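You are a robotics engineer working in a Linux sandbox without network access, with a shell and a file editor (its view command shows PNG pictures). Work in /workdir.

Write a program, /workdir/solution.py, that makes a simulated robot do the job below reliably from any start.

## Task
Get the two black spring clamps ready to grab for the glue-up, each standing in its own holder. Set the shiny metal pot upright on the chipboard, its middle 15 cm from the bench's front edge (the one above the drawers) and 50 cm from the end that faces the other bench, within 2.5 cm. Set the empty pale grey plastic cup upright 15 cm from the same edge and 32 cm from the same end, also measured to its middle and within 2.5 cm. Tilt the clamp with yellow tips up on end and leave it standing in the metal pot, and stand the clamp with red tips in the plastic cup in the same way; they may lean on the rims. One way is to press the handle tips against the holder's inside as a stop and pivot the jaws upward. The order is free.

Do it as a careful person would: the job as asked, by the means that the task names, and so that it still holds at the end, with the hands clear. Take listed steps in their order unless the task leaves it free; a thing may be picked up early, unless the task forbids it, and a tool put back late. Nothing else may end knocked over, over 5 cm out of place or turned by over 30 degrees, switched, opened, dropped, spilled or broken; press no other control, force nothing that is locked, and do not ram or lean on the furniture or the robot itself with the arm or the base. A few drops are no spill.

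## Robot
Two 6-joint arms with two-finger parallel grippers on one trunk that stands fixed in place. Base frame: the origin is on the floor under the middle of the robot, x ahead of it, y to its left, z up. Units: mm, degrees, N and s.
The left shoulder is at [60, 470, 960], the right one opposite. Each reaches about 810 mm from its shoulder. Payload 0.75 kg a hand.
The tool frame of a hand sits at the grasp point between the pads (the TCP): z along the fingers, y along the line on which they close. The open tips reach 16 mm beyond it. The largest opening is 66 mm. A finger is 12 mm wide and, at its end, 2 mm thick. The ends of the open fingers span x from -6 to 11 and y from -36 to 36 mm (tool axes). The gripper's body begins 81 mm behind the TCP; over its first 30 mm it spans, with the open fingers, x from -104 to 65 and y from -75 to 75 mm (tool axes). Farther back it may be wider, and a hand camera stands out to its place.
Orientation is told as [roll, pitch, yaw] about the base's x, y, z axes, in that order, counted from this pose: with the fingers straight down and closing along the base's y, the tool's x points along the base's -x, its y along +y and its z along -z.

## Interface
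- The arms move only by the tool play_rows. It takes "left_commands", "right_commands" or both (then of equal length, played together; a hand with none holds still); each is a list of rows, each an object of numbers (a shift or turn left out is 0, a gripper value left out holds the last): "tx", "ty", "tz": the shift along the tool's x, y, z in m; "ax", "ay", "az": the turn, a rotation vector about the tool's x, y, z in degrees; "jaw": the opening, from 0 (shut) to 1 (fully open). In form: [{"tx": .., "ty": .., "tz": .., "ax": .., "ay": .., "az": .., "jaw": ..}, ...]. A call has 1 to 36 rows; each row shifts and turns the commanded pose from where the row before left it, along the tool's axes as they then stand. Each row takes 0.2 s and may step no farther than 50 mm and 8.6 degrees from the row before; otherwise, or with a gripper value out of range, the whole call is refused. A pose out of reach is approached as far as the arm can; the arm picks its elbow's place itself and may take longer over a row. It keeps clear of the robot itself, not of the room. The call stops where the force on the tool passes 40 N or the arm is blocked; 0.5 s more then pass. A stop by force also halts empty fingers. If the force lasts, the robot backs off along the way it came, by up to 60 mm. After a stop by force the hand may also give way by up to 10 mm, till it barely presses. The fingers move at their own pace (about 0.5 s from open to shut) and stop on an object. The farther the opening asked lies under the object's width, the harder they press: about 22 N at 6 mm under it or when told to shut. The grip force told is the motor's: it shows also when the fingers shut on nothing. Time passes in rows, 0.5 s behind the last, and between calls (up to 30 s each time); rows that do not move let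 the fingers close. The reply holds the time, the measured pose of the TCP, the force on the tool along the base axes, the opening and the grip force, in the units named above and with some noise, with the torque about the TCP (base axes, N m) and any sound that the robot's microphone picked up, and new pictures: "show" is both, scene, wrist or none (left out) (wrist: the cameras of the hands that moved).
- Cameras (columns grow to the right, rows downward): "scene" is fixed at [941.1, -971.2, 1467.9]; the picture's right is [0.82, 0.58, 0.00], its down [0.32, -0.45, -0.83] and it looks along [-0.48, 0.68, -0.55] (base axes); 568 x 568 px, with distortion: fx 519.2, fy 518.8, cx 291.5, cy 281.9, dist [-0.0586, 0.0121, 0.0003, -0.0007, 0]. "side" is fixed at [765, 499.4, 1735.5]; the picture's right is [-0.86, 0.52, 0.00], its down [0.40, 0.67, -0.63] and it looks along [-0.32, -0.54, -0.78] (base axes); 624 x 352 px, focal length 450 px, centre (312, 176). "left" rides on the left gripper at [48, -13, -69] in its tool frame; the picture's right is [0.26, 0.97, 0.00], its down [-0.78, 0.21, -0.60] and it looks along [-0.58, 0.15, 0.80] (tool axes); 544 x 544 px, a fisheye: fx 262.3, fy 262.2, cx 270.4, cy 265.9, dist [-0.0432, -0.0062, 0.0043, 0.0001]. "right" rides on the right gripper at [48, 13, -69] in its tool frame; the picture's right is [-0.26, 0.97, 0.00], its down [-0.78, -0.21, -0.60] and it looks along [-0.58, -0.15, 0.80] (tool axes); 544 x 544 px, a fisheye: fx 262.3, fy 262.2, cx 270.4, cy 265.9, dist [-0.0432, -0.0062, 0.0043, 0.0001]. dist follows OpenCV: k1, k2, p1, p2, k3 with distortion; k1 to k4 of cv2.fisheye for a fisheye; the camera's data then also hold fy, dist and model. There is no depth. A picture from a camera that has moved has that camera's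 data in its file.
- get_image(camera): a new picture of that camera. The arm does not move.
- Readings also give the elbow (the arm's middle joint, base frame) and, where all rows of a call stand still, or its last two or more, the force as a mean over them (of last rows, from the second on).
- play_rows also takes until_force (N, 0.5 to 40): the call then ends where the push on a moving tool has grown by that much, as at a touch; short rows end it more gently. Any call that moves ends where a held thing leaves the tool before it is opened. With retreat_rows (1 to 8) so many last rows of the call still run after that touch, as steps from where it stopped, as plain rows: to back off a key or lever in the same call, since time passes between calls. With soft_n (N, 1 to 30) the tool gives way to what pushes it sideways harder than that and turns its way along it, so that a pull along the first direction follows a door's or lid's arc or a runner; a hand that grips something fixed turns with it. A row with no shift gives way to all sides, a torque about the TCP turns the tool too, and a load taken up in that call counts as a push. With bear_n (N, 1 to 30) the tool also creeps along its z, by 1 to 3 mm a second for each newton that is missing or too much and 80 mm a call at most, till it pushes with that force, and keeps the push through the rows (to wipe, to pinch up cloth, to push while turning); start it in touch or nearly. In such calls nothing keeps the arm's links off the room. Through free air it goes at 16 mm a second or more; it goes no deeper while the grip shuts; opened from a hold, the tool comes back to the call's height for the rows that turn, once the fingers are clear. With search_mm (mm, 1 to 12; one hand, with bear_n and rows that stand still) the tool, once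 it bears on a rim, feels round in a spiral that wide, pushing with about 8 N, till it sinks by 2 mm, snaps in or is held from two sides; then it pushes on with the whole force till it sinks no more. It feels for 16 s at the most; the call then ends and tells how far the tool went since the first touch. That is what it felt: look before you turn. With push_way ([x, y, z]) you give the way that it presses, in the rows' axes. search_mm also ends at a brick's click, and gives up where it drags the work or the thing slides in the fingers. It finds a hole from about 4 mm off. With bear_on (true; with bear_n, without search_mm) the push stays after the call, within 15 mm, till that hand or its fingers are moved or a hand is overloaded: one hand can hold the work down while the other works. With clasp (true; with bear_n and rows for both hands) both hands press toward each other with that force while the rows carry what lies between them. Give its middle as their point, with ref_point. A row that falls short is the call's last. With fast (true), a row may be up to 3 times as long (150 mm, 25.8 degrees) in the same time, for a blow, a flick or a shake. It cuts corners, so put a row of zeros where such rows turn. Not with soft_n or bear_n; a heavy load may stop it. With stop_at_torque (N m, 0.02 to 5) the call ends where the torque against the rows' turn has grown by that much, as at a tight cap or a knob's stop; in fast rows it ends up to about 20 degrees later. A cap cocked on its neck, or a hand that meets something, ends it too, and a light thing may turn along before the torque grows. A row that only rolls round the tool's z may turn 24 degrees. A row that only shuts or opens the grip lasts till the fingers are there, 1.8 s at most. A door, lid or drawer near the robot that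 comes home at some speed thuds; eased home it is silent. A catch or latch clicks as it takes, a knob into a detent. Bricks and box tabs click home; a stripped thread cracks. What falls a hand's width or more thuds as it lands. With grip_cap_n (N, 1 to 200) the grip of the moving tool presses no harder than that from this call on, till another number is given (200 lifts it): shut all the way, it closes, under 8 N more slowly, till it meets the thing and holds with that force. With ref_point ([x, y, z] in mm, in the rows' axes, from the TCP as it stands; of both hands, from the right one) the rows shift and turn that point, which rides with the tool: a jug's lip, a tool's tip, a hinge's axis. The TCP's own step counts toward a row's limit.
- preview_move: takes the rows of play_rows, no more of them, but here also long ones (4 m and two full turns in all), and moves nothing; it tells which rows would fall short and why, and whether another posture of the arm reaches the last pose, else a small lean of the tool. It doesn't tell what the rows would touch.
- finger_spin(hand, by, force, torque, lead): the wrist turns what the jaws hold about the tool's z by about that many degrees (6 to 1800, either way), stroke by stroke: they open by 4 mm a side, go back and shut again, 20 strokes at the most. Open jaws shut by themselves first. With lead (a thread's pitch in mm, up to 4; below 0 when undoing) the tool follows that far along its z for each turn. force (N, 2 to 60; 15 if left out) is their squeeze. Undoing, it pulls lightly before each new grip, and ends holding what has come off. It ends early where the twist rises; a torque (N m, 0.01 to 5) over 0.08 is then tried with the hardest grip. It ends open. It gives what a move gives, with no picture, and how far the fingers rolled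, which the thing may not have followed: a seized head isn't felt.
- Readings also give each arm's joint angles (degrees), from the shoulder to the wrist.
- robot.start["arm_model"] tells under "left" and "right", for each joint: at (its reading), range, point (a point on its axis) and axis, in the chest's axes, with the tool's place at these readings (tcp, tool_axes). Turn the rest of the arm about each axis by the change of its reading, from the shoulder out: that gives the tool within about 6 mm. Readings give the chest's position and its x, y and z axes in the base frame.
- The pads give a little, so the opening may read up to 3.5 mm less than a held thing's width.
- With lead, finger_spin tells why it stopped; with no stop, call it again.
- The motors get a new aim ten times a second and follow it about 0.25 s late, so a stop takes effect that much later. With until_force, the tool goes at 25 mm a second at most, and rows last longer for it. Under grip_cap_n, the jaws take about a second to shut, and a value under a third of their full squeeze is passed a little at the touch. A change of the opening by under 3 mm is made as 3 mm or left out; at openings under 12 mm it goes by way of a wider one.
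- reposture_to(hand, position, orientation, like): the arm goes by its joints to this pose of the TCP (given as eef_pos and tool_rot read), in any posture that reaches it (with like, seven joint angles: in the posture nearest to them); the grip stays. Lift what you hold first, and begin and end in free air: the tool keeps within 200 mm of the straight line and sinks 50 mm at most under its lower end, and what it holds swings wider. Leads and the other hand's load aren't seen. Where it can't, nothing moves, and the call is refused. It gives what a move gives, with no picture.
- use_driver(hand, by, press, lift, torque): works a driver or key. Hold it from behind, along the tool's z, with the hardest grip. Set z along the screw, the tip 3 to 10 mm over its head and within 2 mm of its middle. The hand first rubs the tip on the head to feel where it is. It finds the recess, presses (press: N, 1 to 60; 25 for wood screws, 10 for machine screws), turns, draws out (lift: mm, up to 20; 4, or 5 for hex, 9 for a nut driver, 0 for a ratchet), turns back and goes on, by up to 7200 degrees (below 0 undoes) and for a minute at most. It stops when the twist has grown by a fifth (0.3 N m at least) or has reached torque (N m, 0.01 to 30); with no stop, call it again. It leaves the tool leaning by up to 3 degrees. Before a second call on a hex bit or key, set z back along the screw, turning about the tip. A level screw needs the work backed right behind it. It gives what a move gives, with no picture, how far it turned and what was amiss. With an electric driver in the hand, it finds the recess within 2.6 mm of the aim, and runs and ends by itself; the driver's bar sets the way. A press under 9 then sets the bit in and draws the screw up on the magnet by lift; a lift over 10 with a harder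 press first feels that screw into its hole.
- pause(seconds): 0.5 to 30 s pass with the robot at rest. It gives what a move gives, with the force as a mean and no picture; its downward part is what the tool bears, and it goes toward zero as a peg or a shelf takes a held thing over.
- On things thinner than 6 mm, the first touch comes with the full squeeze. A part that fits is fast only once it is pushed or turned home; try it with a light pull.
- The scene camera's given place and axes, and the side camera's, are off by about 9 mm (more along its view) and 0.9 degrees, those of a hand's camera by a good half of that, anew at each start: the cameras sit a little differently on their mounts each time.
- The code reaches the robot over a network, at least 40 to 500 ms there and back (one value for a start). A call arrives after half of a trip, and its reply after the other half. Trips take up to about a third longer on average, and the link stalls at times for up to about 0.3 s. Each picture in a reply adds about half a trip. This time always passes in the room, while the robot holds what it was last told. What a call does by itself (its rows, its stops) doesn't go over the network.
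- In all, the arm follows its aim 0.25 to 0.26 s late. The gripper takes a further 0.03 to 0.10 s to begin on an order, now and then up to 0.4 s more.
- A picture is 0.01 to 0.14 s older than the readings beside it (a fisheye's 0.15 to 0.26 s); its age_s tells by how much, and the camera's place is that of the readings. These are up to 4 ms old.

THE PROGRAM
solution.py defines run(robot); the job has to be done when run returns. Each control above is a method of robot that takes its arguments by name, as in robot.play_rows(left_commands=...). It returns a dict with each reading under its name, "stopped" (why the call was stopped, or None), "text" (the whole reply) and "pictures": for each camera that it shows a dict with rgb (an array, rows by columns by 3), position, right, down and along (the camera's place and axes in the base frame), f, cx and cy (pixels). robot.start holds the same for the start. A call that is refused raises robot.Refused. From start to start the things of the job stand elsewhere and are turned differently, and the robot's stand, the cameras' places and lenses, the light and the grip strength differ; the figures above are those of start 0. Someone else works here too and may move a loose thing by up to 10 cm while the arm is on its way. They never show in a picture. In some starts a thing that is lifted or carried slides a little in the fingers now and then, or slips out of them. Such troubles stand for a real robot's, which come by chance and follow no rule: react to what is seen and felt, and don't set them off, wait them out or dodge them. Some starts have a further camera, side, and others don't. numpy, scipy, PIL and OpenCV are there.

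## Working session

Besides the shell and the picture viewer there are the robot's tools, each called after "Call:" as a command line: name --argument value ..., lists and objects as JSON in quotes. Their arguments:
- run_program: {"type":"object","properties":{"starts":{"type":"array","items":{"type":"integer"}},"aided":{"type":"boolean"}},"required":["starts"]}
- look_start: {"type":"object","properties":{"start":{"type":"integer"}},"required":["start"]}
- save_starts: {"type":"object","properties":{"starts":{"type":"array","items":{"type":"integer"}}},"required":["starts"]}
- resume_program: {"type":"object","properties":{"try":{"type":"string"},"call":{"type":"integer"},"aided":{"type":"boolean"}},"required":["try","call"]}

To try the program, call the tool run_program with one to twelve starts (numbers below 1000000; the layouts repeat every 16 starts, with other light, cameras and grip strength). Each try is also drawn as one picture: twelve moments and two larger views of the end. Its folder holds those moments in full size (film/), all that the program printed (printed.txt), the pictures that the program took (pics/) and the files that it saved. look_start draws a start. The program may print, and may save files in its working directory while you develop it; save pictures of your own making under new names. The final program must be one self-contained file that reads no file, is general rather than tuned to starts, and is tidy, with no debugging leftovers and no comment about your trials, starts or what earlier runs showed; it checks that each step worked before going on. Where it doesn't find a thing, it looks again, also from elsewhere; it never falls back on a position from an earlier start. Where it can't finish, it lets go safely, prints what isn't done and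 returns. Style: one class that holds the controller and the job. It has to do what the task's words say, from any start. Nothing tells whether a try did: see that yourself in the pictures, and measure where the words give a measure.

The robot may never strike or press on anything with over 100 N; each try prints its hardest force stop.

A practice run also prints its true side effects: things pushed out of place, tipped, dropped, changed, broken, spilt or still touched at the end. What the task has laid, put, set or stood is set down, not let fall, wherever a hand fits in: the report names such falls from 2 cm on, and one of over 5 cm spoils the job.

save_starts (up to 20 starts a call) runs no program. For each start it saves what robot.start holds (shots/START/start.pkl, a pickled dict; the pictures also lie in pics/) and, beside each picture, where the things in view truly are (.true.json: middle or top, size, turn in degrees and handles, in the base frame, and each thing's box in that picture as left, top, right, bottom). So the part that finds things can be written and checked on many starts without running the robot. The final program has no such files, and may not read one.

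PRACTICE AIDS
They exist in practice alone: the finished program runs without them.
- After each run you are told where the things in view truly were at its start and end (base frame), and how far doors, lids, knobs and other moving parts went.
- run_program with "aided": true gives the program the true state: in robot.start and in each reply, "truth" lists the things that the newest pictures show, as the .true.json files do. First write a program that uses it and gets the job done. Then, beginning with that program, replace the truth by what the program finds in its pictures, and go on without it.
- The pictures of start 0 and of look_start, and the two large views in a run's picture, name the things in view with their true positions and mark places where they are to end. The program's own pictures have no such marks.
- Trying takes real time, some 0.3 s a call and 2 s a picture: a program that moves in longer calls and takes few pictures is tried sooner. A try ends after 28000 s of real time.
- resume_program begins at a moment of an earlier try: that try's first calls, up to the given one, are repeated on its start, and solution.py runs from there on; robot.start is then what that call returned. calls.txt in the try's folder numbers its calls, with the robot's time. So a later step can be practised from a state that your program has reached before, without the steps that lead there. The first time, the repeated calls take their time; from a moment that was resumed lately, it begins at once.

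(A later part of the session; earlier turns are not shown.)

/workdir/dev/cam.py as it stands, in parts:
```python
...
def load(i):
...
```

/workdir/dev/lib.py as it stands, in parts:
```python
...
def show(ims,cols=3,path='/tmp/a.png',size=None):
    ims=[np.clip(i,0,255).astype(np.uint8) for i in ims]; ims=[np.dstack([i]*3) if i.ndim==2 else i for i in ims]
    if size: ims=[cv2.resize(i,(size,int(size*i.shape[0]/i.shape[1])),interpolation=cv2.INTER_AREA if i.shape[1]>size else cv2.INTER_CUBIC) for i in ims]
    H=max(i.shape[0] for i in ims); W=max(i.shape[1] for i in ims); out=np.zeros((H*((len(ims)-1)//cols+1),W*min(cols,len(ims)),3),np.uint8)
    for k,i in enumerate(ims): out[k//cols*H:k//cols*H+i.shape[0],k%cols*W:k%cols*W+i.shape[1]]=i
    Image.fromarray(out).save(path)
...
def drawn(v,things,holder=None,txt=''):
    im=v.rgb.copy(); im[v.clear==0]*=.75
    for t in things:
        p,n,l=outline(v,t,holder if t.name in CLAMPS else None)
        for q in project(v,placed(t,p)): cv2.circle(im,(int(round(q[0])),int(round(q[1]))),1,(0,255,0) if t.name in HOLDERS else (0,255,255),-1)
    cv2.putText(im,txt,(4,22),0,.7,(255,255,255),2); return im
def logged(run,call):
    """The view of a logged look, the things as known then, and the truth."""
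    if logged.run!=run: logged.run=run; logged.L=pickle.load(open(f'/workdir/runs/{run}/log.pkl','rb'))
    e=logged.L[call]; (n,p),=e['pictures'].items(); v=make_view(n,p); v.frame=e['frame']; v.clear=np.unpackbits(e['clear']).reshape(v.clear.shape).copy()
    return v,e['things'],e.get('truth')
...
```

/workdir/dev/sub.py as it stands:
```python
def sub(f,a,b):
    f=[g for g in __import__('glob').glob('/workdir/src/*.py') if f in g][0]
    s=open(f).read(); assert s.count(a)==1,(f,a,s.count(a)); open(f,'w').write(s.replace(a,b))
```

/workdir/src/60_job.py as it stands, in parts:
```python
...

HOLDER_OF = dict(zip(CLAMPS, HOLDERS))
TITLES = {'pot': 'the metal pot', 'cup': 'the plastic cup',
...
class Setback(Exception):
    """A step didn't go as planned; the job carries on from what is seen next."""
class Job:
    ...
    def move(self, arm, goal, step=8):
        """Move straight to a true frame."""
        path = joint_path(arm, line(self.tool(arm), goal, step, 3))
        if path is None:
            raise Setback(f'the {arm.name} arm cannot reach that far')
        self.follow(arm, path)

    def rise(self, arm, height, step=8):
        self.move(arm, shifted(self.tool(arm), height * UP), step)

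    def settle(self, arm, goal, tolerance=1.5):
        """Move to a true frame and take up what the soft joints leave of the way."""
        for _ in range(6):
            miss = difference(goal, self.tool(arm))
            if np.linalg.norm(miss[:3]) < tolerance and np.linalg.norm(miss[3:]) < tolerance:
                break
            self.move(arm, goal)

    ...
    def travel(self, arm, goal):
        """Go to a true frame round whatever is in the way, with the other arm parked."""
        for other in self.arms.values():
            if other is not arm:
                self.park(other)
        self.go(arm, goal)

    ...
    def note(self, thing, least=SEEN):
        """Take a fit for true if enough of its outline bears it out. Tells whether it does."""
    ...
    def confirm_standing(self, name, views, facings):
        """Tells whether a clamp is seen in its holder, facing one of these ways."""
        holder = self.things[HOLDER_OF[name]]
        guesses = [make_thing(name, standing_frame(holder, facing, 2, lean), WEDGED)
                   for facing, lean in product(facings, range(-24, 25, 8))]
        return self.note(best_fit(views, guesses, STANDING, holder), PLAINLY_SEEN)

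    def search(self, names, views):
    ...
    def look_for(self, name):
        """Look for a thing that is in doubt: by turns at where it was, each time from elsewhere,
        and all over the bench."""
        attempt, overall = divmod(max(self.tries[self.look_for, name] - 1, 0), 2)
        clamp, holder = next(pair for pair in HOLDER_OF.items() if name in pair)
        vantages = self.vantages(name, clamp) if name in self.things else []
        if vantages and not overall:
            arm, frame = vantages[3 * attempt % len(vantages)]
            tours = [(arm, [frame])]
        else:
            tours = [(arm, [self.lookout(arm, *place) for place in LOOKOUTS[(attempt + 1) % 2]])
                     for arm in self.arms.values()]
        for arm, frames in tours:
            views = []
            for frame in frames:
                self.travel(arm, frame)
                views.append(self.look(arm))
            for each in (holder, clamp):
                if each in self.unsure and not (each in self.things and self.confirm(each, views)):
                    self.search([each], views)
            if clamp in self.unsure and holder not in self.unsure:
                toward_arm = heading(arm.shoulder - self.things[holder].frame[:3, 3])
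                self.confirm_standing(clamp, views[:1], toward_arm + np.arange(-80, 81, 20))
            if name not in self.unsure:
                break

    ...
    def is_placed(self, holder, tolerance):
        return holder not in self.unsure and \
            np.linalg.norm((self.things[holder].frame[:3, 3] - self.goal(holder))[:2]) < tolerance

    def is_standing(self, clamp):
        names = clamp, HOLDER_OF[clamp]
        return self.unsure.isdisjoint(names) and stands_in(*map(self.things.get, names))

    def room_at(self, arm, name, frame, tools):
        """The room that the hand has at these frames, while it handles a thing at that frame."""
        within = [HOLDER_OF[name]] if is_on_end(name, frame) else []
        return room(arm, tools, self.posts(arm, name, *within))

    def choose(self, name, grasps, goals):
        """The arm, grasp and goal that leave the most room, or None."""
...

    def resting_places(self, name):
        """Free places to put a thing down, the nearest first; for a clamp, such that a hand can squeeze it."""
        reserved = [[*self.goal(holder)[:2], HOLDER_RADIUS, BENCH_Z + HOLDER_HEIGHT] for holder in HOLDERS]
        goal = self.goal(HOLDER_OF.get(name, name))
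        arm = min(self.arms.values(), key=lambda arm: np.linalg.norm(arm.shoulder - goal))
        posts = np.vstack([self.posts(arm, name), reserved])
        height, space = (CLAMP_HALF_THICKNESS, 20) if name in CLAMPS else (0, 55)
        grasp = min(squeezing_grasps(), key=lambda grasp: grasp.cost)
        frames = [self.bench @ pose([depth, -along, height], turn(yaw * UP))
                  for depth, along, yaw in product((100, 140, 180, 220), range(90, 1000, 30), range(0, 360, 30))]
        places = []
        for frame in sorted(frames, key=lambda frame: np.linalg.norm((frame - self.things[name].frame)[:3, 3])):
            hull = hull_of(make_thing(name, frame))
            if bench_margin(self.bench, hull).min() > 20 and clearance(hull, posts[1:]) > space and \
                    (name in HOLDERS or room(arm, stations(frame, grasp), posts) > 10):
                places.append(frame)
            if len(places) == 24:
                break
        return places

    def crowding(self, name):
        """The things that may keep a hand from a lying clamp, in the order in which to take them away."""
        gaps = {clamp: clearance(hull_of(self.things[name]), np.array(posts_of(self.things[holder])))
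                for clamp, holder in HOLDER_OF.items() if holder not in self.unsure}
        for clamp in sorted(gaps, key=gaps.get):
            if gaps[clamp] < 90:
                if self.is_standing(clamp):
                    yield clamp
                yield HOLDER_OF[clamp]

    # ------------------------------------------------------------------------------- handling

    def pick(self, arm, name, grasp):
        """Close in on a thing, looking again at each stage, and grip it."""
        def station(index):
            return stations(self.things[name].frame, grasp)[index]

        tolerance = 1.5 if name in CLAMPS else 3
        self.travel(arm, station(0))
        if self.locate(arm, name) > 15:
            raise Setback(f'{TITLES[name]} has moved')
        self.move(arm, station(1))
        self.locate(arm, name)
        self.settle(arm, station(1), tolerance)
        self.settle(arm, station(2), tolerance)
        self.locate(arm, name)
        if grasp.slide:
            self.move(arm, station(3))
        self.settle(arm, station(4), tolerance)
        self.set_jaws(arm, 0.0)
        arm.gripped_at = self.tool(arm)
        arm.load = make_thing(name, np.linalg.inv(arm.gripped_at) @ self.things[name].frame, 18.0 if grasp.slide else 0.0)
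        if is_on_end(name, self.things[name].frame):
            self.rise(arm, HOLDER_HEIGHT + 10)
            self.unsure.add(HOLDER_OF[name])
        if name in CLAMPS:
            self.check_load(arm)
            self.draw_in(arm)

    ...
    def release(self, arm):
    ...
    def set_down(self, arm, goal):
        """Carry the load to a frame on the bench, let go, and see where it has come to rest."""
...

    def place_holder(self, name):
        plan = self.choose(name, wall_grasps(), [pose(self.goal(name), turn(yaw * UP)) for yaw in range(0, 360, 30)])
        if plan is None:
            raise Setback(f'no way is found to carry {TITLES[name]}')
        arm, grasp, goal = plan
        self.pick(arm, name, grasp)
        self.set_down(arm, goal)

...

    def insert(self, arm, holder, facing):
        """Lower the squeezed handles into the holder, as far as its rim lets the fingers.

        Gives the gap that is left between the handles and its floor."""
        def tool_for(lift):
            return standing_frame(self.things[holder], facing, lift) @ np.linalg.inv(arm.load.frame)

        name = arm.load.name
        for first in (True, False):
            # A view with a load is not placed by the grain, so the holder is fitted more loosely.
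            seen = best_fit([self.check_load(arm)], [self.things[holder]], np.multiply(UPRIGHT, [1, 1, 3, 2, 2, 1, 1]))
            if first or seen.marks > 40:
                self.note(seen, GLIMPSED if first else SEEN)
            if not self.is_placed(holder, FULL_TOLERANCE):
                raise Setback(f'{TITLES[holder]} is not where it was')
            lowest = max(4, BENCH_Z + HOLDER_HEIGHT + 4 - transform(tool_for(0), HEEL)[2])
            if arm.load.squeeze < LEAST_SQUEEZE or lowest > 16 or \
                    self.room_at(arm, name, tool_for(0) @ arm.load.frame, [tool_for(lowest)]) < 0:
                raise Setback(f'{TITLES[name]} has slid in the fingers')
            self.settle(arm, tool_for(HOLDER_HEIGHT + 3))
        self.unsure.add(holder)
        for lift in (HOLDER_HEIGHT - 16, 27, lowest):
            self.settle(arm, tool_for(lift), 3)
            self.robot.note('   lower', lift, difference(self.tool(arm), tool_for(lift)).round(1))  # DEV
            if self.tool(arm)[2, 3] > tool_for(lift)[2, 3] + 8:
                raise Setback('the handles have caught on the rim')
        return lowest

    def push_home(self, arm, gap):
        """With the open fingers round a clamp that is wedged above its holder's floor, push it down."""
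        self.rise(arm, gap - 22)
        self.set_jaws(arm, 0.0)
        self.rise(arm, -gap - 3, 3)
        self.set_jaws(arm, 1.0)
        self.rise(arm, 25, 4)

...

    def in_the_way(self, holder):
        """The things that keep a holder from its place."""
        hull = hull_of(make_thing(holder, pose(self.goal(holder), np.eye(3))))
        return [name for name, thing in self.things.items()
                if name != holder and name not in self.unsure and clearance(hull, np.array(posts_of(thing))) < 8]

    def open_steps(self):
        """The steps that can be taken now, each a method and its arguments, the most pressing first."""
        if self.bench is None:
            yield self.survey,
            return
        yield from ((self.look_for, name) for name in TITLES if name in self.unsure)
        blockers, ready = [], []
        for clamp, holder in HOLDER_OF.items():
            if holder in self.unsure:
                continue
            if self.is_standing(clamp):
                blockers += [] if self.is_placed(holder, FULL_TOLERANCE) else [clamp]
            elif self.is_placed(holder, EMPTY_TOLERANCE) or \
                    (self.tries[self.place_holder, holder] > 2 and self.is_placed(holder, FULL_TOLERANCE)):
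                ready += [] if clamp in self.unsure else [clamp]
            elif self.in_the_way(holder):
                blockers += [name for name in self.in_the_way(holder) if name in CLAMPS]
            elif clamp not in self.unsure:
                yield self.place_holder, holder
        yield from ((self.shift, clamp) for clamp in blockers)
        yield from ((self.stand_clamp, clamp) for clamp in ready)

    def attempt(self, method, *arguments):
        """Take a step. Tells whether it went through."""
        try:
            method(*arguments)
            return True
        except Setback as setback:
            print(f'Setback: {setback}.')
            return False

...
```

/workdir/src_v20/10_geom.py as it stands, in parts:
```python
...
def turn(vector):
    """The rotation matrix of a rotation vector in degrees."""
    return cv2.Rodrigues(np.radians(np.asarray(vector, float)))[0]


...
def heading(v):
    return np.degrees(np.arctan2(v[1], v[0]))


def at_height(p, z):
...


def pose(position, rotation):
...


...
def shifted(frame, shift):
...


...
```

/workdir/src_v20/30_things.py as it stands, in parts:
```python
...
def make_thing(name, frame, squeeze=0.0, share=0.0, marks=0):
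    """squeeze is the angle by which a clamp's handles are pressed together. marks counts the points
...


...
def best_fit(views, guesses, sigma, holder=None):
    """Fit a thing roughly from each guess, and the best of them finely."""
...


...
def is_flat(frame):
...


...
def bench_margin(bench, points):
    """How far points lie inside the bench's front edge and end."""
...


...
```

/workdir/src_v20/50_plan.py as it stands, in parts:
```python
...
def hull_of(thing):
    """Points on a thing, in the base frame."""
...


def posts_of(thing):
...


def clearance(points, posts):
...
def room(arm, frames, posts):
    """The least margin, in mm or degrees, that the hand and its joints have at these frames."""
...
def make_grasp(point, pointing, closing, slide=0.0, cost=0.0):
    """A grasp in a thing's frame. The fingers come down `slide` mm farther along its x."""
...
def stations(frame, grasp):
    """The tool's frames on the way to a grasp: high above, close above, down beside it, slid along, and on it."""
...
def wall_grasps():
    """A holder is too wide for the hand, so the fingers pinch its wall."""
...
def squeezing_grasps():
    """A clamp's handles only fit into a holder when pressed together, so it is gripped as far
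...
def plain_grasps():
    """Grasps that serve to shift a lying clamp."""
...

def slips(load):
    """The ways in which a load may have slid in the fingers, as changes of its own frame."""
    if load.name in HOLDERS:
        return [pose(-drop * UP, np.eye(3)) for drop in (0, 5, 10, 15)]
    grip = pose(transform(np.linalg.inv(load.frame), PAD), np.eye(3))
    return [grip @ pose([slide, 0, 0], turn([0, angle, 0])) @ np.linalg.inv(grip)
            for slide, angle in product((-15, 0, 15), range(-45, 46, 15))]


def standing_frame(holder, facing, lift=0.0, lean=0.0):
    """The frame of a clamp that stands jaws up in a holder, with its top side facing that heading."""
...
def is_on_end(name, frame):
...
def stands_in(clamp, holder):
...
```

```bash
cd /workdir && grep -n "shift\|look_for" runs/021_start56/trace.txt | head -40 | cut -c1-200; cat dev/tr.py; cat dev/pics.py
```

```text
134:93 173.3 look_for/travel/go/follow/play r n=17 [346.2, -183.7, 1090.3] F=[0.4, 1.4, -8.3] w=65.9  
135:94 174.1 stand_clamp/look_for/look/take_picture/play r n=1 [346.2, -183.7, 1090.7] F=[1.8, 2.5, -6.6] w=65.9  
143:97 182.9 shift/pick/move/follow/play r n=5 [353.0, -174.7, 965.0] F=[-1.2, -1.5, -8.0] w=65.9  
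154:104 190.9 shift/pick/move/follow/play r n=4 [385.9, -172.1, 936.5] F=[3.3, 1.8, 6.8] w=65.9  
156:106 193.1 shift/pick/set_jaws/play r n=3 [388.2, -172.1, 935.4] F=[-5.3, -9.2, 4.8] w=52.5  
170:116 212.4 shift/set_down/move/follow/play r n=5 [474.7, -287.5, 870.6] F=[2.7, -1.3, 10.4] w=52.5  
171:117 213.8 shift/set_down/release/set_jaws/play r n=3 [474.6, -286.8, 870.0] F=[2.1, 0.0, 9.5] w=66.2  
182:122 228.0 look_for/travel/go/follow/play r n=24 [346.9, -185.9, 1094.9] F=[1.0, -0.7, -8.7] w=65.5  
183:123 228.8 look_for/look/take_picture/play r n=1 [346.9, -185.8, 1095.3] F=[0.3, -0.4, -7.8] w=65.5  
191:124 233.9 look_for/travel/go/follow/play r n=10 [427.7, -277.0, 1091.0] F=[-10.8, -8.9, -7.4] w=65.5  
192:125 234.7 look_for/look/take_picture/play r n=1 [427.8, -277.0, 1091.2] F=[-10.6, -7.7, -7.2] w=65.5  
205:129 251.4 look_for/travel/go/follow/play r n=20 [357.2, -197.8, 1087.4] F=[-1.0, 0.0, -9.0] w=65.5  
206:130 252.2 look_for/look/take_picture/play r n=1 [357.2, -197.8, 1087.8] F=[-0.8, -0.7, -6.7] w=65.5  
215:132 265.0 look_for/travel/go/follow/play l n=22 [398.6, 186.5, 1064.3] F=[-15.8, 12.0, -6.5] w=65.9  
216:133 265.8 look_for/look/take_picture/play l n=1 [398.8, 186.4, 1064.4] F=[-15.1, 10.7, -6.9] w=65.9  
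218:134 270.8 look_for/travel/go/follow/play l n=20 [443.6, 410.3, 1063.5] F=[-17.2, 3.4, -7.9] w=65.9  
219:135 271.6 look_for/look/take_picture/play l n=1 [443.7, 410.4, 1063.5] F=[-16.4, 1.6, -7.1] w=65.9  
221:136 278.3 look_for/travel/go/follow/play l n=29 [291.5, 312.3, 1065.6] F=[12.4, -7.0, 6.8] w=65.9  
222:137 279.1 look_for/look/take_picture/play l n=1 [291.4, 312.4, 1065.5] F=[11.3, -7.1, 7.0] w=65.9  
230:139 292.4 look_for/travel/go/follow/play r n=22 [404.2, -190.6, 1059.9] F=[-13.4, -10.3, -6.2] w=65.5  
231:140 293.1 look_for/look/take_picture/play r n=1 [404.3, -190.4, 1060.0] F=[-13.6, -10.3, -6.3] w=65.5  
233:141 298.3 look_for/travel/go/follow/play r n=20 [443.0, -411.9, 1061.5] F=[-15.4, -1.7, -6.2] w=65.5  
234:142 299.1 look_for/look/take_picture/play r n=1 [443.1, -412.2, 1061.6] F=[-16.2, -3.3, -8.1] w=65.5  
236:143 306.0 look_for/travel/go/follow/play r n=29 [297.6, -315.2, 1063.6] F=[9.8, 6.7, 6.7] w=65.5  
237:144 306.8 look_for/look/take_picture/play r n=1 [297.5, -315.2, 1063.5] F=[10.2, 7.2, 5.6] w=65.5  
244:145 315.0 look_for/travel/go/follow/play r n=25 [380.9, -148.3, 1087.3] F=[-11.7, -19.9, -10.1] w=65.5  
245:146 315.8 look_for/look/take_picture/play r n=1 [380.9, -148.2, 1087.4] F=[-10.7, -18.8, -10.2] w=65.5  
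253:148 331.2 look_for/travel/go/follow/play l n=25 [348.9, 139.0, 1063.8] F=[-16.0, 16.8, -10.7] w=65.9  
254:149 332.0 look_for/look/take_picture/play l n=1 [348.9, 138.9, 1063.9] F=[-14.5, 15.3, -9.6] w=65.9  
256:150 335.6 look_for/travel/go/follow/play l n=13 [391.6, 300.6, 1060.4] F=[18.9, -7.5, 4.7] w=65.9  
257:151 336.4 look_for/look/take_picture/play l n=1 [391.4, 300.7, 1060.4] F=[18.3, -6.8, 3.4] w=65.9  
259:152 340.0 look_for/travel/go/follow/play l n=13 [362.7, 454.0, 1063.8] F=[17.4, 0.4, 3.7] w=65.9  
260:153 340.8 look_for/look/take_picture/play l n=1 [362.5, 454.0, 1063.8] F=[16.3, 0.0, 3.6] w=65.9  
265:155 351.1 look_for/travel/go/follow/play r n=25 [357.1, -140.1, 1060.6] F=[-14.0, -15.6, -9.8] w=65.5  
266:156 351.9 look_for/look/take_picture/play r n=1 [357.2, -140.0, 1060.7] F=[-13.4, -14.7, -9.5] w=65.5  
268:157 355.7 look_for/travel/go/follow/play r n=13 [393.7, -302.8, 1055.9] F=[17.6, 7.8, 5.1] w=65.5  
269:158 356.5 look_for/look/take_picture/play r n=1 [393.6, -302.9, 1055.9] F=[17.4, 7.0, 6.7] w=65.5  
271:159 360.2 look_for/travel/go/follow/play r n=13 [357.5, -453.2, 1062.5] F=[14.8, 0.9, 3.8] w=65.5  
272:160 361.0 look_for/look/take_picture/play r n=1 [357.4, -453.2, 1062.5] F=[14.7, 0.5, 2.3] w=65.5  
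326:192 418.1 look_for/travel/go/follow/play l n=22 [386.9, 59.1, 1083.8] F=[-11.8, 16.4, -10.2] w=65.9  
"""tr.py run first last: trace with truth of the things near the hand"""
import sys; sys.path.insert(0,'/workdir/dev')
from lib import *
import re
d=sys.argv[1]; a,b=int(sys.argv[2]),int(sys.argv[3]); L=pickle.load(open(f'/workdir/runs/{d}/log.pkl','rb')); i=0
for l in open(f'/workdir/runs/{d}/trace.txt'):
    if l[0]!=' ': i=int(l.split()[0])
    if a<=i<=b:
        if l.startswith('   reg'): continue
        if l[0]==' ': print(re.sub(r' +',' ',l.rstrip())[:130]); continue
        if 'settle' in l and "['" not in l and len(sys.argv)<5: continue
        l=re.sub(r'/follow/play|/look/take_picture/play|/play|^(?<=\d) [\d.]+| n=\d+','',l.rstrip())
        h='left' if 'left_commands' in L[i]['kw'] else 'right'; p=np.array(L[i].get(h+'_eef_pos',[0,0,0]))
        T=[(t['name'].split()[1][:3],[int(c) for c in t['centre']],t['tilt']) for t in L[i].get('truth',[]) if t['name'] in('oil pot','mixing cup','spring clamp') and np.hypot(*(t['centre']-p)[:2])<130]
        print(l[:130].replace(', ',','),str(T).replace("'",'').replace(', ',','))
"""pics.py run i j k ...: pictures of calls"""
import sys; sys.path.insert(0,'/workdir/dev')
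from lib import *
ims=[]
for spec in sys.argv[1:]:
    if 'start' in spec: d=spec; L=pickle.load(open(f'/workdir/runs/{d}/log.pkl','rb')); continue
    if spec[0]=='f': ims.append(np.array(Image.open(sorted(glob.glob(f'/workdir/runs/{d}/film/*'))[int(spec[1:])]).convert('RGB'))); continue
    a,b=(spec.split('-')*2)[:2]
    for i in range(int(a),int(b)+1):
        for p in L[i].get('pictures',{}).values():
            im=p['rgb'].copy(); cv2.putText(im,str(i),(4,22),0,.8,(255,255,255),2); ims.append(im)
show(ims,4,size=400)
```

View /workdir/runs/021_start56/film.png

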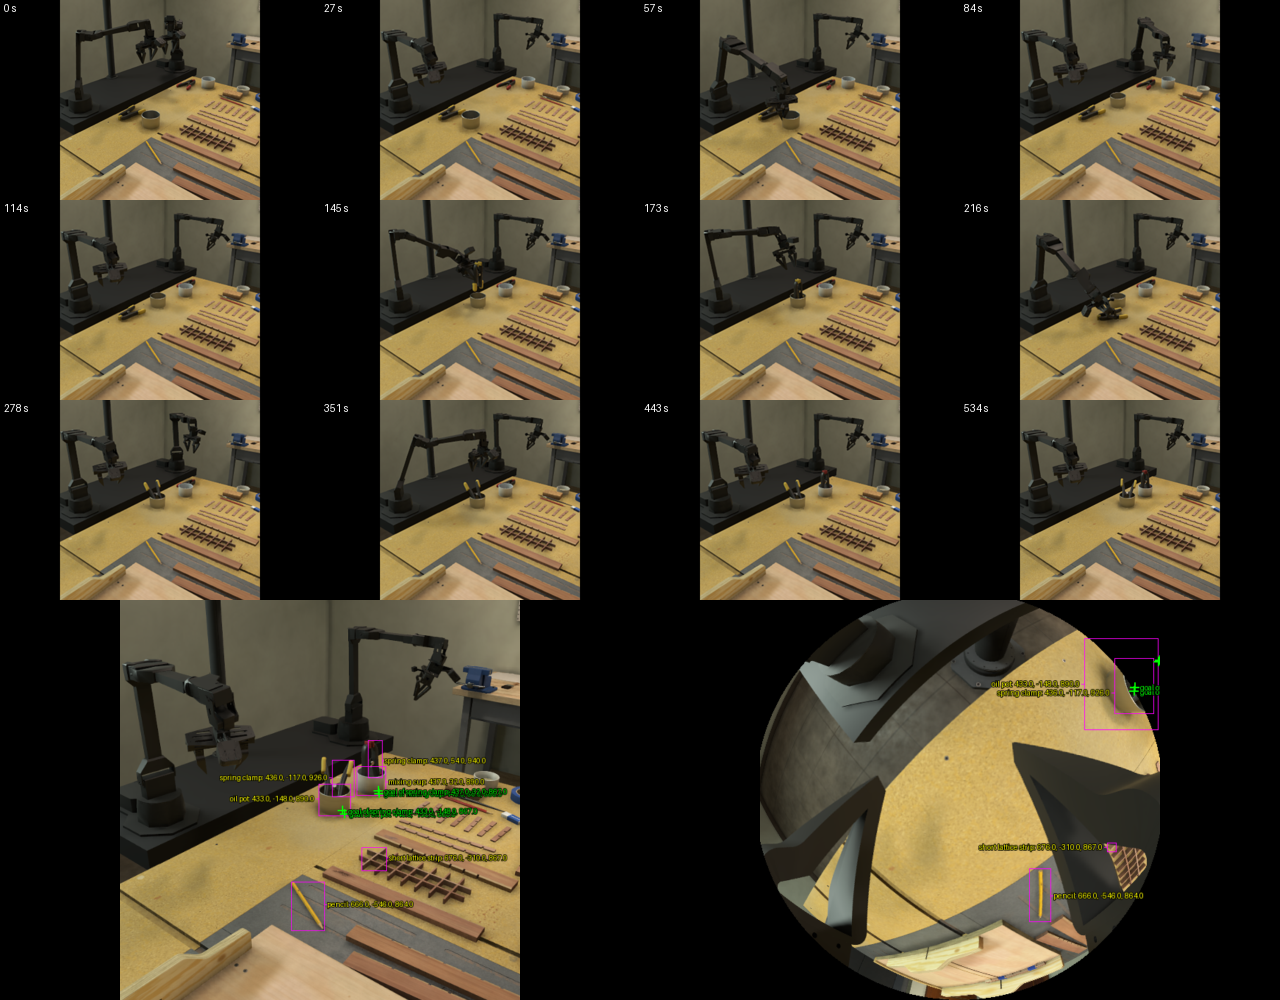

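```bash
cd /workdir && export OMP_NUM_THREADS=1 OPENBLAS_NUM_THREADS=1 && python3 dev/tr.py 021_start56 106 131 && python3 dev/pics.py 021_start56 108-130
```

```text
106 193.1 shift/pick/set_jaws r [388.2,-172.1,935.4] F=[-5.3,-9.2,4.8] w=52.5 [(pot,[400,-192,890],0),(cla,[395,-169,941],95)]
107 195.4 pick/rise/move r [388.6,-175.8,1000.6] F=[0.6,-1.0,-9.7] w=52.5 [(pot,[400,-192,890],0),(cla,[394,-171,1004],94)]
108 196.2 pick/check_load r [388.7,-175.8,1000.9] F=[2.1,-1.0,-9.9] w=52.5 [(pot,[400,-192,890],0),(cla,[394,-171,1005],94)]
 load yellow [-3.4 -0.7 3.4 0.4 -3.7 0.5] [-30.1 0.3 -1.6] 22.8 0.75 444 29.6
109 204.2 set_down/travel/go r [469.0,-280.1,966.5] F=[1.1,1.6,3.7] w=52.5 [(pot,[400,-192,890],0),(cla,[487,-299,971],12)]
110 206.6 set_down/travel/go r [474.4,-289.3,888.5] F=[3.0,-0.2,5.7] w=52.5 [(pot,[400,-192,890],0),(cla,[492,-312,889],1)]
111 207.4 set_down/check_load r [474.3,-289.0,887.8] F=[3.3,-0.6,4.8] w=52.5 [(pot,[400,-192,890],0),(cla,[492,-312,889],1)]
 load yellow [ 0.3 0.6 0.6 -1.3 -0.9 0. ] [-29.5 0.2 -1.8] 22.2 0.73 445 30.3
116 212.4 shift/set_down/move r [474.7,-287.5,870.6] F=[2.7,-1.3,10.4] w=52.5 [(pot,[400,-192,890],0),(cla,[494,-310,872],2)]
117 213.8 shift/set_down/release/set_jaws r [474.6,-286.8,870.0] F=[2.1,0.0,9.5] w=66.2 [(pot,[400,-192,890],0),(cla,[496,-309,872],1)]
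118 216.2 set_down/release/move r [455.6,-309.6,870.4] F=[13.9,4.1,-5.5] w=66.2 [(cla,[478,-331,872],1)]
119 218.8 set_down/rise/move r [454.4,-315.9,941.5] F=[-0.8,0.8,-11.6] w=65.9 [(cla,[475,-335,936],20)]
120 219.6 set_down/locate r [454.5,-316.0,942.0] F=[-0.2,1.0,-9.2] w=65.9 [(cla,[478,-330,928],48)]
 fit yellow [ 467.5 -304.4 878.1] 87 0.0 0.18 291
 fit yellow [ 454.3 -319.2 873. ] 90 -0.0 0.24 294
 fit yellow [ 534.5 -292.6 872.8] 90 0.0 0.19 229
 fit yellow [ 568.2 -264.4 872.9] 90 -0.0 0.18 252
 fit yellow [ 516.5 -255.7 873.2] 90 0.0 0.14 258
121 222.6 recover/rise/move r [457.3,-316.7,975.7] F=[1.2,-0.5,-9.9] w=65.9 [(cla,[483,-322,958],71)]
122 228.0 look_for/travel/go r [346.9,-185.9,1094.9] F=[1.0,-0.7,-8.7] w=65.5 [(pot,[398,-194,890],0),(cla,[385,-165,926],45)]
123 228.8 look_for r [346.9,-185.8,1095.3] F=[0.3,-0.4,-7.8] w=65.5 [(pot,[398,-194,890],0),(cla,[385,-165,926],45)]
 fit pot [ 396.1 -192.2 858.7] 90 0.0 0.92 62
 fit yellow [ 431.5 -305.1 872.8] 90 0.0 0.05 144
 fit yellow [ 594.1 -774. 873. ] 90 0.0 0.28 43
 fit yellow [ 595.8 -751. 873. ] 90 0.0 0.24 55
 fit yellow [ 423. -192.7 873. ] 90 0.0 0.14 160
 fit yellow [ 366.9 -191.7 932.6] 19 6.3 0.43 122
124 233.9 look_for/travel/go r [427.7,-277.0,1091.0] F=[-10.8,-8.9,-7.4] w=65.5 [(pot,[398,-194,890],0),(cla,[385,-165,926],45)]
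125 234.7 look_for r [427.8,-277.0,1091.2] F=[-10.6,-7.7,-7.2] w=65.5 [(pot,[398,-194,890],0),(cla,[385,-165,926],45)]
 fit yellow [ 450. -296.9 873. ] 90 -0.0 0.01 181
 fit yellow [ 253.9 -747.9 873. ] 90 0.0 0.26 53
 fit yellow [ 378.3 -769.3 873. ] 90 0.0 0.23 58
 fit yellow [ 358.4 -766.7 873. ] 90 0.0 0.19 63
 fit yellow [ 412.1 -762.9 873. ] 90 0.0 0.19 53
 fit yellow [ 403.6 -199. 949.3] 10 6.5 0.68 50
126 243.1 pick/travel/go r [324.1,-185.1,957.1] F=[-1.9,3.8,5.0] w=65.5 [(pot,[398,-194,890],0),(cla,[385,-165,926],45)]
127 243.9 pick/locate r [324.1,-185.3,956.9] F=[0.2,2.3,4.2] w=65.5 [(pot,[398,-194,890],0),(cla,[385,-165,926],45)]
 fit yellow [ 373. -196.2 952.2] 15 6.6 0.19 227
128 246.8 recover/rise/move r [324.7,-188.0,989.5] F=[1.4,-1.1,-8.4] w=65.5 [(pot,[398,-194,890],0),(cla,[385,-165,926],45)]
129 251.4 look_for/travel/go r [357.2,-197.8,1087.4] F=[-1.0,0.0,-9.0] w=65.5 [(pot,[398,-194,890],0),(cla,[385,-165,926],45)]
130 252.2 look_for r [357.2,-197.8,1087.8] F=[-0.8,-0.7,-6.7] w=65.5 [(pot,[398,-194,890],0),(cla,[385,-165,926],45)]
 fit yellow [ 383.4 -186.7 943.5] 19 6.3 0.28 136
 fit yellow [ 587.8 -762.8 873. ] 90 0.0 0.17 54
 fit yellow [ 418.8 -172.1 872.9] 90 -0.0 0.17 170
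 fit yellow [ 569.3 -772.4 873. ] 90 0.0 0.15 55
 fit yellow [ 415.9 -213.6 873. ] 90 0.0 0.12 174
 fit yellow [ 363.8 -187.5 962.2] 21 6.5 0.54 142
131 260.0 travel/park/go r [338.3,-473.5,1068.0] F=[-7.9,1.7,-4.6] w=65.5 []
```

```bash
cd /workdir && cat > /tmp/e3.py <<'EOF'
import sys,re; sys.path.insert(0,'/workdir/dev')
from sub import sub
def between(f,a,b,new):
    f=[g for g in __import__('glob').glob('/workdir/src/*.py') if f in g][0]
    s=open(f).read(); assert s.count(a)==1,(a,s.count(a)); i=s.index(a); j=s.index(b,i); open(f,'w').write(s[:i]+new+s[j:])
sub('50_', '''def slips(load):''', '''def pivot_grasps():
    """Grasps on a standing clamp that leave its handles wedged in the holder."""
    return [make_grasp(np.zeros(3), turn([0, lean, 0]) @ -UP, np.array([0, 1.0, 0]), cost=abs(lean - 35) / 5)
            for lean in (20, 35, 50)]


def slips(load):''')
sub('60_', 'HOLDER_OF = dict(zip(CLAMPS, HOLDERS))', 'HOLDER_OF, CLAMP_OF = dict(zip(CLAMPS, HOLDERS)), dict(zip(HOLDERS, CLAMPS))')
sub('60_', '''        if is_on_end(name, self.things[name].frame):
            self.rise(arm, HOLDER_HEIGHT + 10)
            self.unsure.add(HOLDER_OF[name])
        if name in CLAMPS:
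''', '''        if name in CLAMPS and not self.is_standing(name):
''')
sub('60_', '''        return self.note(best_fit(views, guesses, STANDING, holder), PLAINLY_SEEN)
''', '''        clamp = best_fit(views, guesses, STANDING, holder)
        return self.note(clamp, PLAINLY_SEEN if stands_in(clamp, holder) else np.inf)
''')
between('60_', '    def resting_places(self, name):', '    # ------------------------------------------------------------------------------- handling', '''    def resting_places(self, name):
        """Free places to put a thing down, the nearest first; for a clamp, such that a hand can squeeze it."""
        goal = self.goal(HOLDER_OF.get(name, name))
        arm = min(self.arms.values(), key=lambda arm: np.linalg.norm(arm.shoulder - goal))
        reserved = [[*self.goal(holder)[:2], HOLDER_RADIUS, BENCH_Z + HOLDER_HEIGHT]
                    for holder in HOLDERS if holder != name]
        posts = np.vstack([self.posts(arm, *self.with_content(name)), reserved])
        height, space = (CLAMP_HALF_THICKNESS, 20) if name in CLAMPS else (0, 75)
        grasp = min(squeezing_grasps(), key=lambda grasp: grasp.cost)
        frames = [self.bench @ pose([depth, -along, height], turn(yaw * UP))
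                  for depth, along, yaw in product((100, 140, 180), range(90, 1000, 30), range(0, 360, 30))]
        places = []
        for frame in sorted(frames, key=lambda frame: np.linalg.norm((frame - self.things[name].frame)[:3, 3])):
            hull = hull_of(make_thing(name, frame))
            if bench_margin(self.bench, hull).min() > 20 and clearance(hull, posts[1:]) > space and \\
                    (name in HOLDERS or room(arm, stations(frame, grasp), posts) > 10):
                places.append(frame)
            if len(places) == 36:
                break
        return places

''')
sub('60_', '''    def room_at(self, arm, name, frame, tools):''', '''    def with_content(self, name):
        """The thing and, if it is a holder, the clamp that stands in it."""
        return [name, CLAMP_OF[name]] if name in HOLDERS and self.is_standing(CLAMP_OF[name]) else [name]

    def room_at(self, arm, name, frame, tools):''')
between('60_', '    def place_holder(self, name):', '    def insert(self', '''    def take(self, name, grasps, goals):
        """Pick a thing so that it can be brought to one of these frames. Gives the arm and that frame."""
        plan = self.choose(name, grasps, goals)
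        if plan is None:
            raise Setback(f'no way is found to move {TITLES[name]}')
        arm, grasp, goal = plan
        self.pick(arm, name, grasp)
        return arm, goal

    def leave(self, arm, holder):
        """Draw the open hand back from a standing clamp, and see that all is well."""
        tool = self.tool(arm)
        self.move(arm, shifted(tool, 23 * UP - 70 * tool[:3, 2]), 6)
        self.unsure.add(holder)
        self.look_for(holder)
        for clamp in CLAMPS:
            if clamp != CLAMP_OF[holder] and self.is_standing(clamp):
                self.unsure |= {clamp, HOLDER_OF[clamp]}

    def move_holder(self, name, goals):
        """Bring a holder to one of these frames. Once its clamp stands in it, it is slid there by that."""
        clamp = CLAMP_OF[name]
        if not self.is_standing(clamp):
            self.set_down(*self.take(name, wall_grasps(), goals))
            return
        shifts = np.unique([at_height((goal - self.things[name].frame)[:3, 3], 0) for goal in goals], axis=0)
        arm, goal = self.take(clamp, pivot_grasps(), [shifted(self.things[clamp].frame, shift) for shift in shifts])
        shift = at_height((goal - self.things[clamp].frame)[:3, 3], 0)
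        self.things[name].frame = shifted(self.things[name].frame, shift)
        self.unsure.add(name)
        self.settle(arm, shifted(self.tool(arm), shift + 2 * UP), 3)
        self.release(arm)
        self.leave(arm, name)

    def place_holder(self, name):
        self.move_holder(name, [pose(self.goal(name), turn(yaw * UP)) for yaw in range(0, 360, 30)])

    def shift_clamp(self, name):
        """Lay a clamp where it is out of the way and easy to take. A holder that hems it in goes first."""
        gaps = {holder: clearance(hull_of(self.things[name]), np.array(posts_of(self.things[holder])))
                for holder in HOLDERS if holder not in self.unsure}
        for holder in sorted(gaps, key=gaps.get):
            if gaps[holder] < 70 and self.choose(name, plain_grasps(), self.resting_places(name)) is None:
                self.move_holder(holder, self.resting_places(holder))
        self.set_down(*self.take(name, plain_grasps(), self.resting_places(name)))

    def stand_clamp(self, name):
        holder = HOLDER_OF[name]
        goals = [standing_frame(self.things[holder], facing) for facing in range(0, 360, 15)]
        if not is_flat(self.things[name].frame) or self.choose(name, squeezing_grasps(), goals) is None:
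            self.shift_clamp(name)
            return
        arm, goal = self.take(name, squeezing_grasps(), goals)
        self.travel(arm, shifted(goal, (HOLDER_HEIGHT + 10) * UP) @ np.linalg.inv(arm.load.frame))
        gap = self.insert(arm, holder, heading(goal[:3, 2]))
        self.release(arm)
        if gap > 6:
            self.push_home(arm, gap)
        self.leave(arm, holder)

''')
between('60_', '    def in_the_way(self, holder):', '    def attempt(self', '''    def in_the_way(self, holder):
        """The things that keep a holder from its place."""
        hull = hull_of(make_thing(holder, pose(self.goal(holder), np.eye(3))))
        return [name for name, thing in self.things.items()
                if name not in (*self.with_content(holder), *self.unsure)
                and clearance(hull, np.array(posts_of(thing))) < 8]

    def open_steps(self):
        """The steps that can be taken now, each a method and its arguments, the most pressing first."""
        if self.bench is None:
            yield self.survey,
            return
        yield from ((self.look_for, name) for name in TITLES if name in self.unsure)
        blockers, ready = [], []
        for clamp, holder in HOLDER_OF.items():
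            if not self.unsure.isdisjoint((clamp, holder)):
                continue
            lenient = self.is_standing(clamp) or self.tries[self.place_holder, holder] > 2
            if self.is_placed(holder, FULL_TOLERANCE if lenient else EMPTY_TOLERANCE):
                ready += [] if self.is_standing(clamp) else [clamp]
            elif self.in_the_way(holder):
                blockers += [name for name in self.in_the_way(holder) if name in CLAMPS and not self.is_standing(name)]
            else:
                yield self.place_holder, holder
        yield from ((self.shift_clamp, clamp) for clamp in blockers)
        yield from ((self.stand_clamp, clamp) for clamp in ready)

''')
sub('60_', "clamp, holder = next(pair for pair in HOLDER_OF.items() if name in pair)", "clamp, holder = CLAMP_OF.get(name, name), HOLDER_OF.get(name, name)")
EOF
python3 /tmp/e3.py && cat > dev/faults.json <<'EOF'
{"56":{"offgoal":["pot",[-40,-40]]},"60":{"offgoal":["cup",[50,40]]},"57":{"drop":{"yellow":0.5,"red":0.8}},"61":{"drop":{"yellow":0.75,"red":0.6}}}
EOF
python3 -c "
import sys; sys.path.insert(0,'dev'); import lib; print('ok')"; grep -n "self.shift\b\|crowding" src/*.py; grep -n "reach that far" -B12 runs/021_start54/trace.txt | head -5; python3 dev/tr.py 021_start54 36 58 | cut -c1-200
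```

```text
ok
36 84.9 travel/park/go r [337.1,-467.3,1067.6] F=[13.8,-1.2,2.5] w=65.9 []
37 89.8 pick/travel/go l [415.6,322.4,985.6] F=[2.7,-0.7,6.4] w=65.9 [(cup,[458,322,890],0)]
38 90.7 pick/locate l [415.4,322.4,985.3] F=[3.0,0.0,6.8] w=65.9 [(cup,[458,322,890],0)]
 fit cup [459.6 319.5 860.7] 90 0.0 1.0 90
39 92.9 place_holder/pick/move l [414.1,324.2,948.6] F=[2.0,-2.2,6.5] w=65.9 [(cup,[458,322,890],0)]
40 93.8 pick/locate l [414.0,324.3,948.2] F=[1.9,-1.3,6.3] w=65.9 [(cup,[458,322,890],0)]
 fit cup [459.8 319.8 860.5] 90 0.0 0.96 103
42 96.9 pick/locate l [413.4,325.7,914.8] F=[2.8,-1.2,6.5] w=65.9 [(cup,[458,322,890],0)]
 fit cup [460. 320. 860.5] 90 -0.0 0.92 117
43 101.0 place_holder/pick/set_jaws l [413.1,325.9,912.5] F=[3.4,-1.0,7.8] w=2.3 [(cup,[455,325,890],0)]
44 106.1 set_down/travel/go l [403.9,109.9,933.9] F=[4.1,-3.6,5.8] w=2.3 [(cup,[439,88,908],2),(cla,[356,197,872],2)]
45 107.0 set_down/check_load l [403.8,110.0,932.8] F=[2.3,-2.7,6.7] w=2.3 [(cup,[439,88,907],2),(cla,[356,197,872],2)]
 load cup [ 3.5 -11.6 -11.7 -14.2 -4.3 0.1] [-41.8 -1.5 65.4] -0.0 0.62 92 14.6
48 111.5 place_holder/set_down/move l [407.0,103.0,930.1] F=[20.2,-24.2,6.3] w=2.3 [(cup,[440,87,899],14),(cla,[356,197,872],2)]
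49 113.2 place_holder/set_down/release/set_jaws l [406.9,103.3,926.6] F=[8.7,-9.9,-2.3] w=65.9 [(cup,[443,87,890],0),(cla,[356,197,872],2)]
50 115.5 recover/rise/move l [406.0,102.9,982.3] F=[-23.1,25.6,-8.9] w=65.9 [(cup,[443,87,890],0),(cla,[356,197,872],2)]
51 120.0 look_for/travel/go l [387.6,81.7,1075.4] F=[13.0,-21.4,8.7] w=65.9 [(cup,[443,87,890],0),(cla,[356,197,872],2)]
52 120.9 look_for l [387.5,81.7,1075.4] F=[13.4,-20.9,8.2] w=65.9 [(cup,[443,87,890],0),(cla,[356,197,872],2)]
 fit cup [444.3 84.4 861.4] 89 0.0 0.95 58
53 128.4 travel/park/go l [335.7,469.3,1064.9] F=[15.2,0.3,3.9] w=65.9 []
54 136.3 pick/travel/go r [505.9,-242.2,951.3] F=[-15.2,-8.0,-0.9] w=65.9 [(cla,[504,-223,873],2)]
55 137.2 pick/locate r [506.0,-242.0,951.4] F=[-13.0,-6.7,-0.7] w=65.9 [(cla,[504,-223,873],2)]
 fit yellow [ 514.4 -246.9 874.6] 88 -0.0 0.91 257
56 139.6 shift/pick/move r [507.6,-244.9,912.4] F=[17.4,8.7,0.3] w=65.9 [(cla,[504,-223,873],2)]
57 140.5 pick/locate r [507.6,-245.0,912.2] F=[16.2,9.1,1.2] w=65.9 [(cla,[504,-223,873],2)]
 fit yellow [ 514.5 -247. 873.8] 89 0.0 0.92 316
```

```bash
cd /workdir && export OMP_NUM_THREADS=1 OPENBLAS_NUM_THREADS=1 && grep -h "load pot\|load cup" runs/01[6-9]*/trace.txt runs/02*/trace.txt | sed 's/  */ /g' | awk '{print}' | cut -c1-90 | sort -t']' -k3 | awk '{n++; print}' | python3 -c "
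import sys,re,numpy as np
R=[]
for l in sys.stdin:
    x=[float(v) for v in re.findall(r'-?\d+\.?\d*',l)]
    R.append(x[:6]+x[10:12])
R=np.array(R); print(len(R)); np.set_printoptions(suppress=True)
t=np.hypot(R[:,3],R[:,4]); print(np.percentile(t,[50,80,90,95,100]).round(1), np.percentile(R[:,6],[0,5,10,25,50]).round(2))
print(R[np.argsort(-t)[:10]])
"
cat > /tmp/v.py <<'EOF'
import sys; sys.path.insert(0,'/workdir/dev')
from lib import *
v,things,truth=logged('021_start54',45)
L=logged.L
print([t for t in truth if 'cup' in t['name']])
v2,things2,_=logged('021_start54',42)
show([v.rgb,v.board*255*v.clear,drawn(v2,[things2['cup']])],3)
EOF
python3 /tmp/v.py
```

```text
86
[ 1.4  2.5  3.   3.8 14.8] [0.12 0.67 0.8  1.   1.  ]
[[  3.5  -11.6  -11.7  -14.2   -4.3    0.1    0.62  92.  ]
 [ -7.9    9.8   -1.4   -2.9   -7.2    0.     0.12  72.  ]
 [  4.3    2.9   -5.5    0.5   -5.8    0.     0.39  90.  ]
 [  3.9    3.    -5.2    0.6   -5.6    0.     0.39  90.  ]
 [ -3.3    4.    -5.9    3.7    1.2    0.     1.    67.  ]
 [  1.9   -0.7   -5.7   -3.1   -1.3   -0.     0.65  96.  ]
 [ -1.2    1.    -5.6   -3.1   -0.5    0.     0.76  82.  ]
 [ -0.     7.2   -6.3    2.8    1.3    0.     1.   100.  ]
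 [ -7.    -1.2  -10.     0.9    2.9   -0.     1.    62.  ]
 [  2.5    5.6   -0.7    2.9   -0.8   -0.     1.    68.  ]]
[{'name': 'mixing cup', 'centre': [439.0, 88.0, 907.0], 'size': [90.0, 88.0, 60.0], 'yaw': -17.0, 'tilt': 2, 'foot_top_z': [875.0, 939.0]}]
```

View /tmp/a.png

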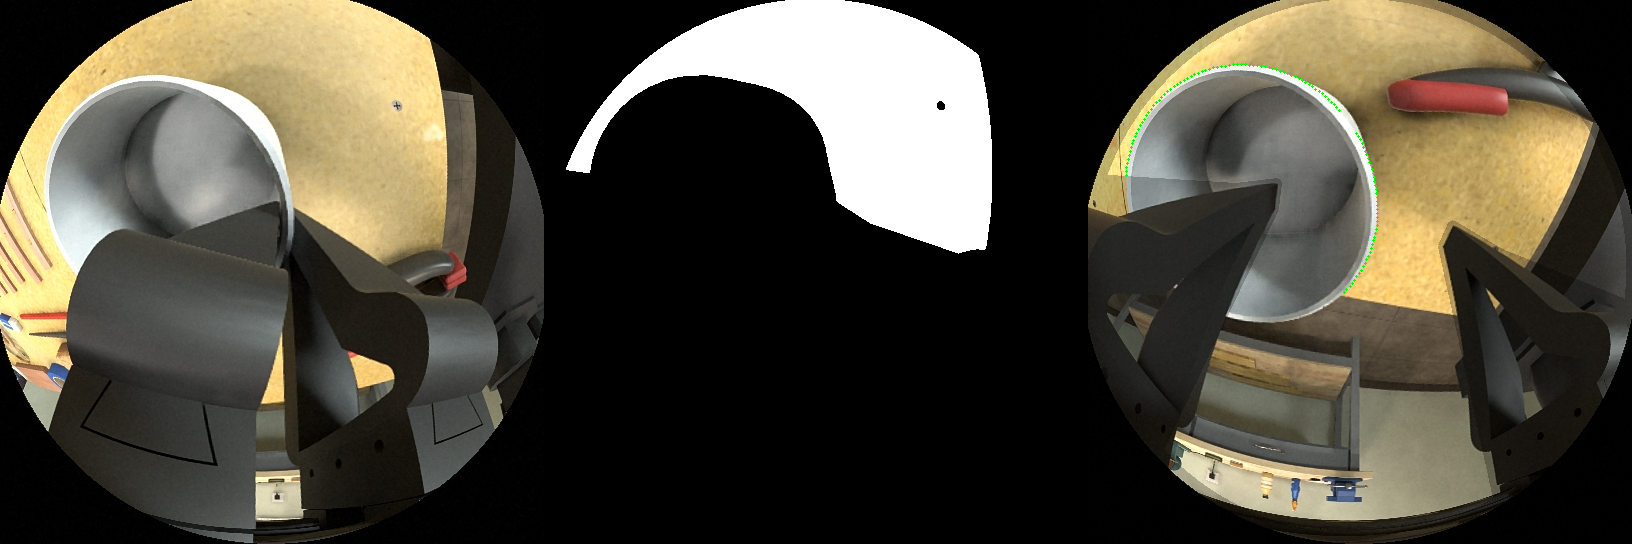

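```bash
cd /workdir && python3 - <<'EOF'
import sys; sys.path.insert(0,'/workdir/dev')
from sub import sub
sub('30_','PINCHED = [3, 3, 3, 2, 2, 0.01, 0.01]','PINCHED = [3, 3, 3, 0.4, 0.4, 0.01, 0.01]')
EOF
```

```text
(no output)
```

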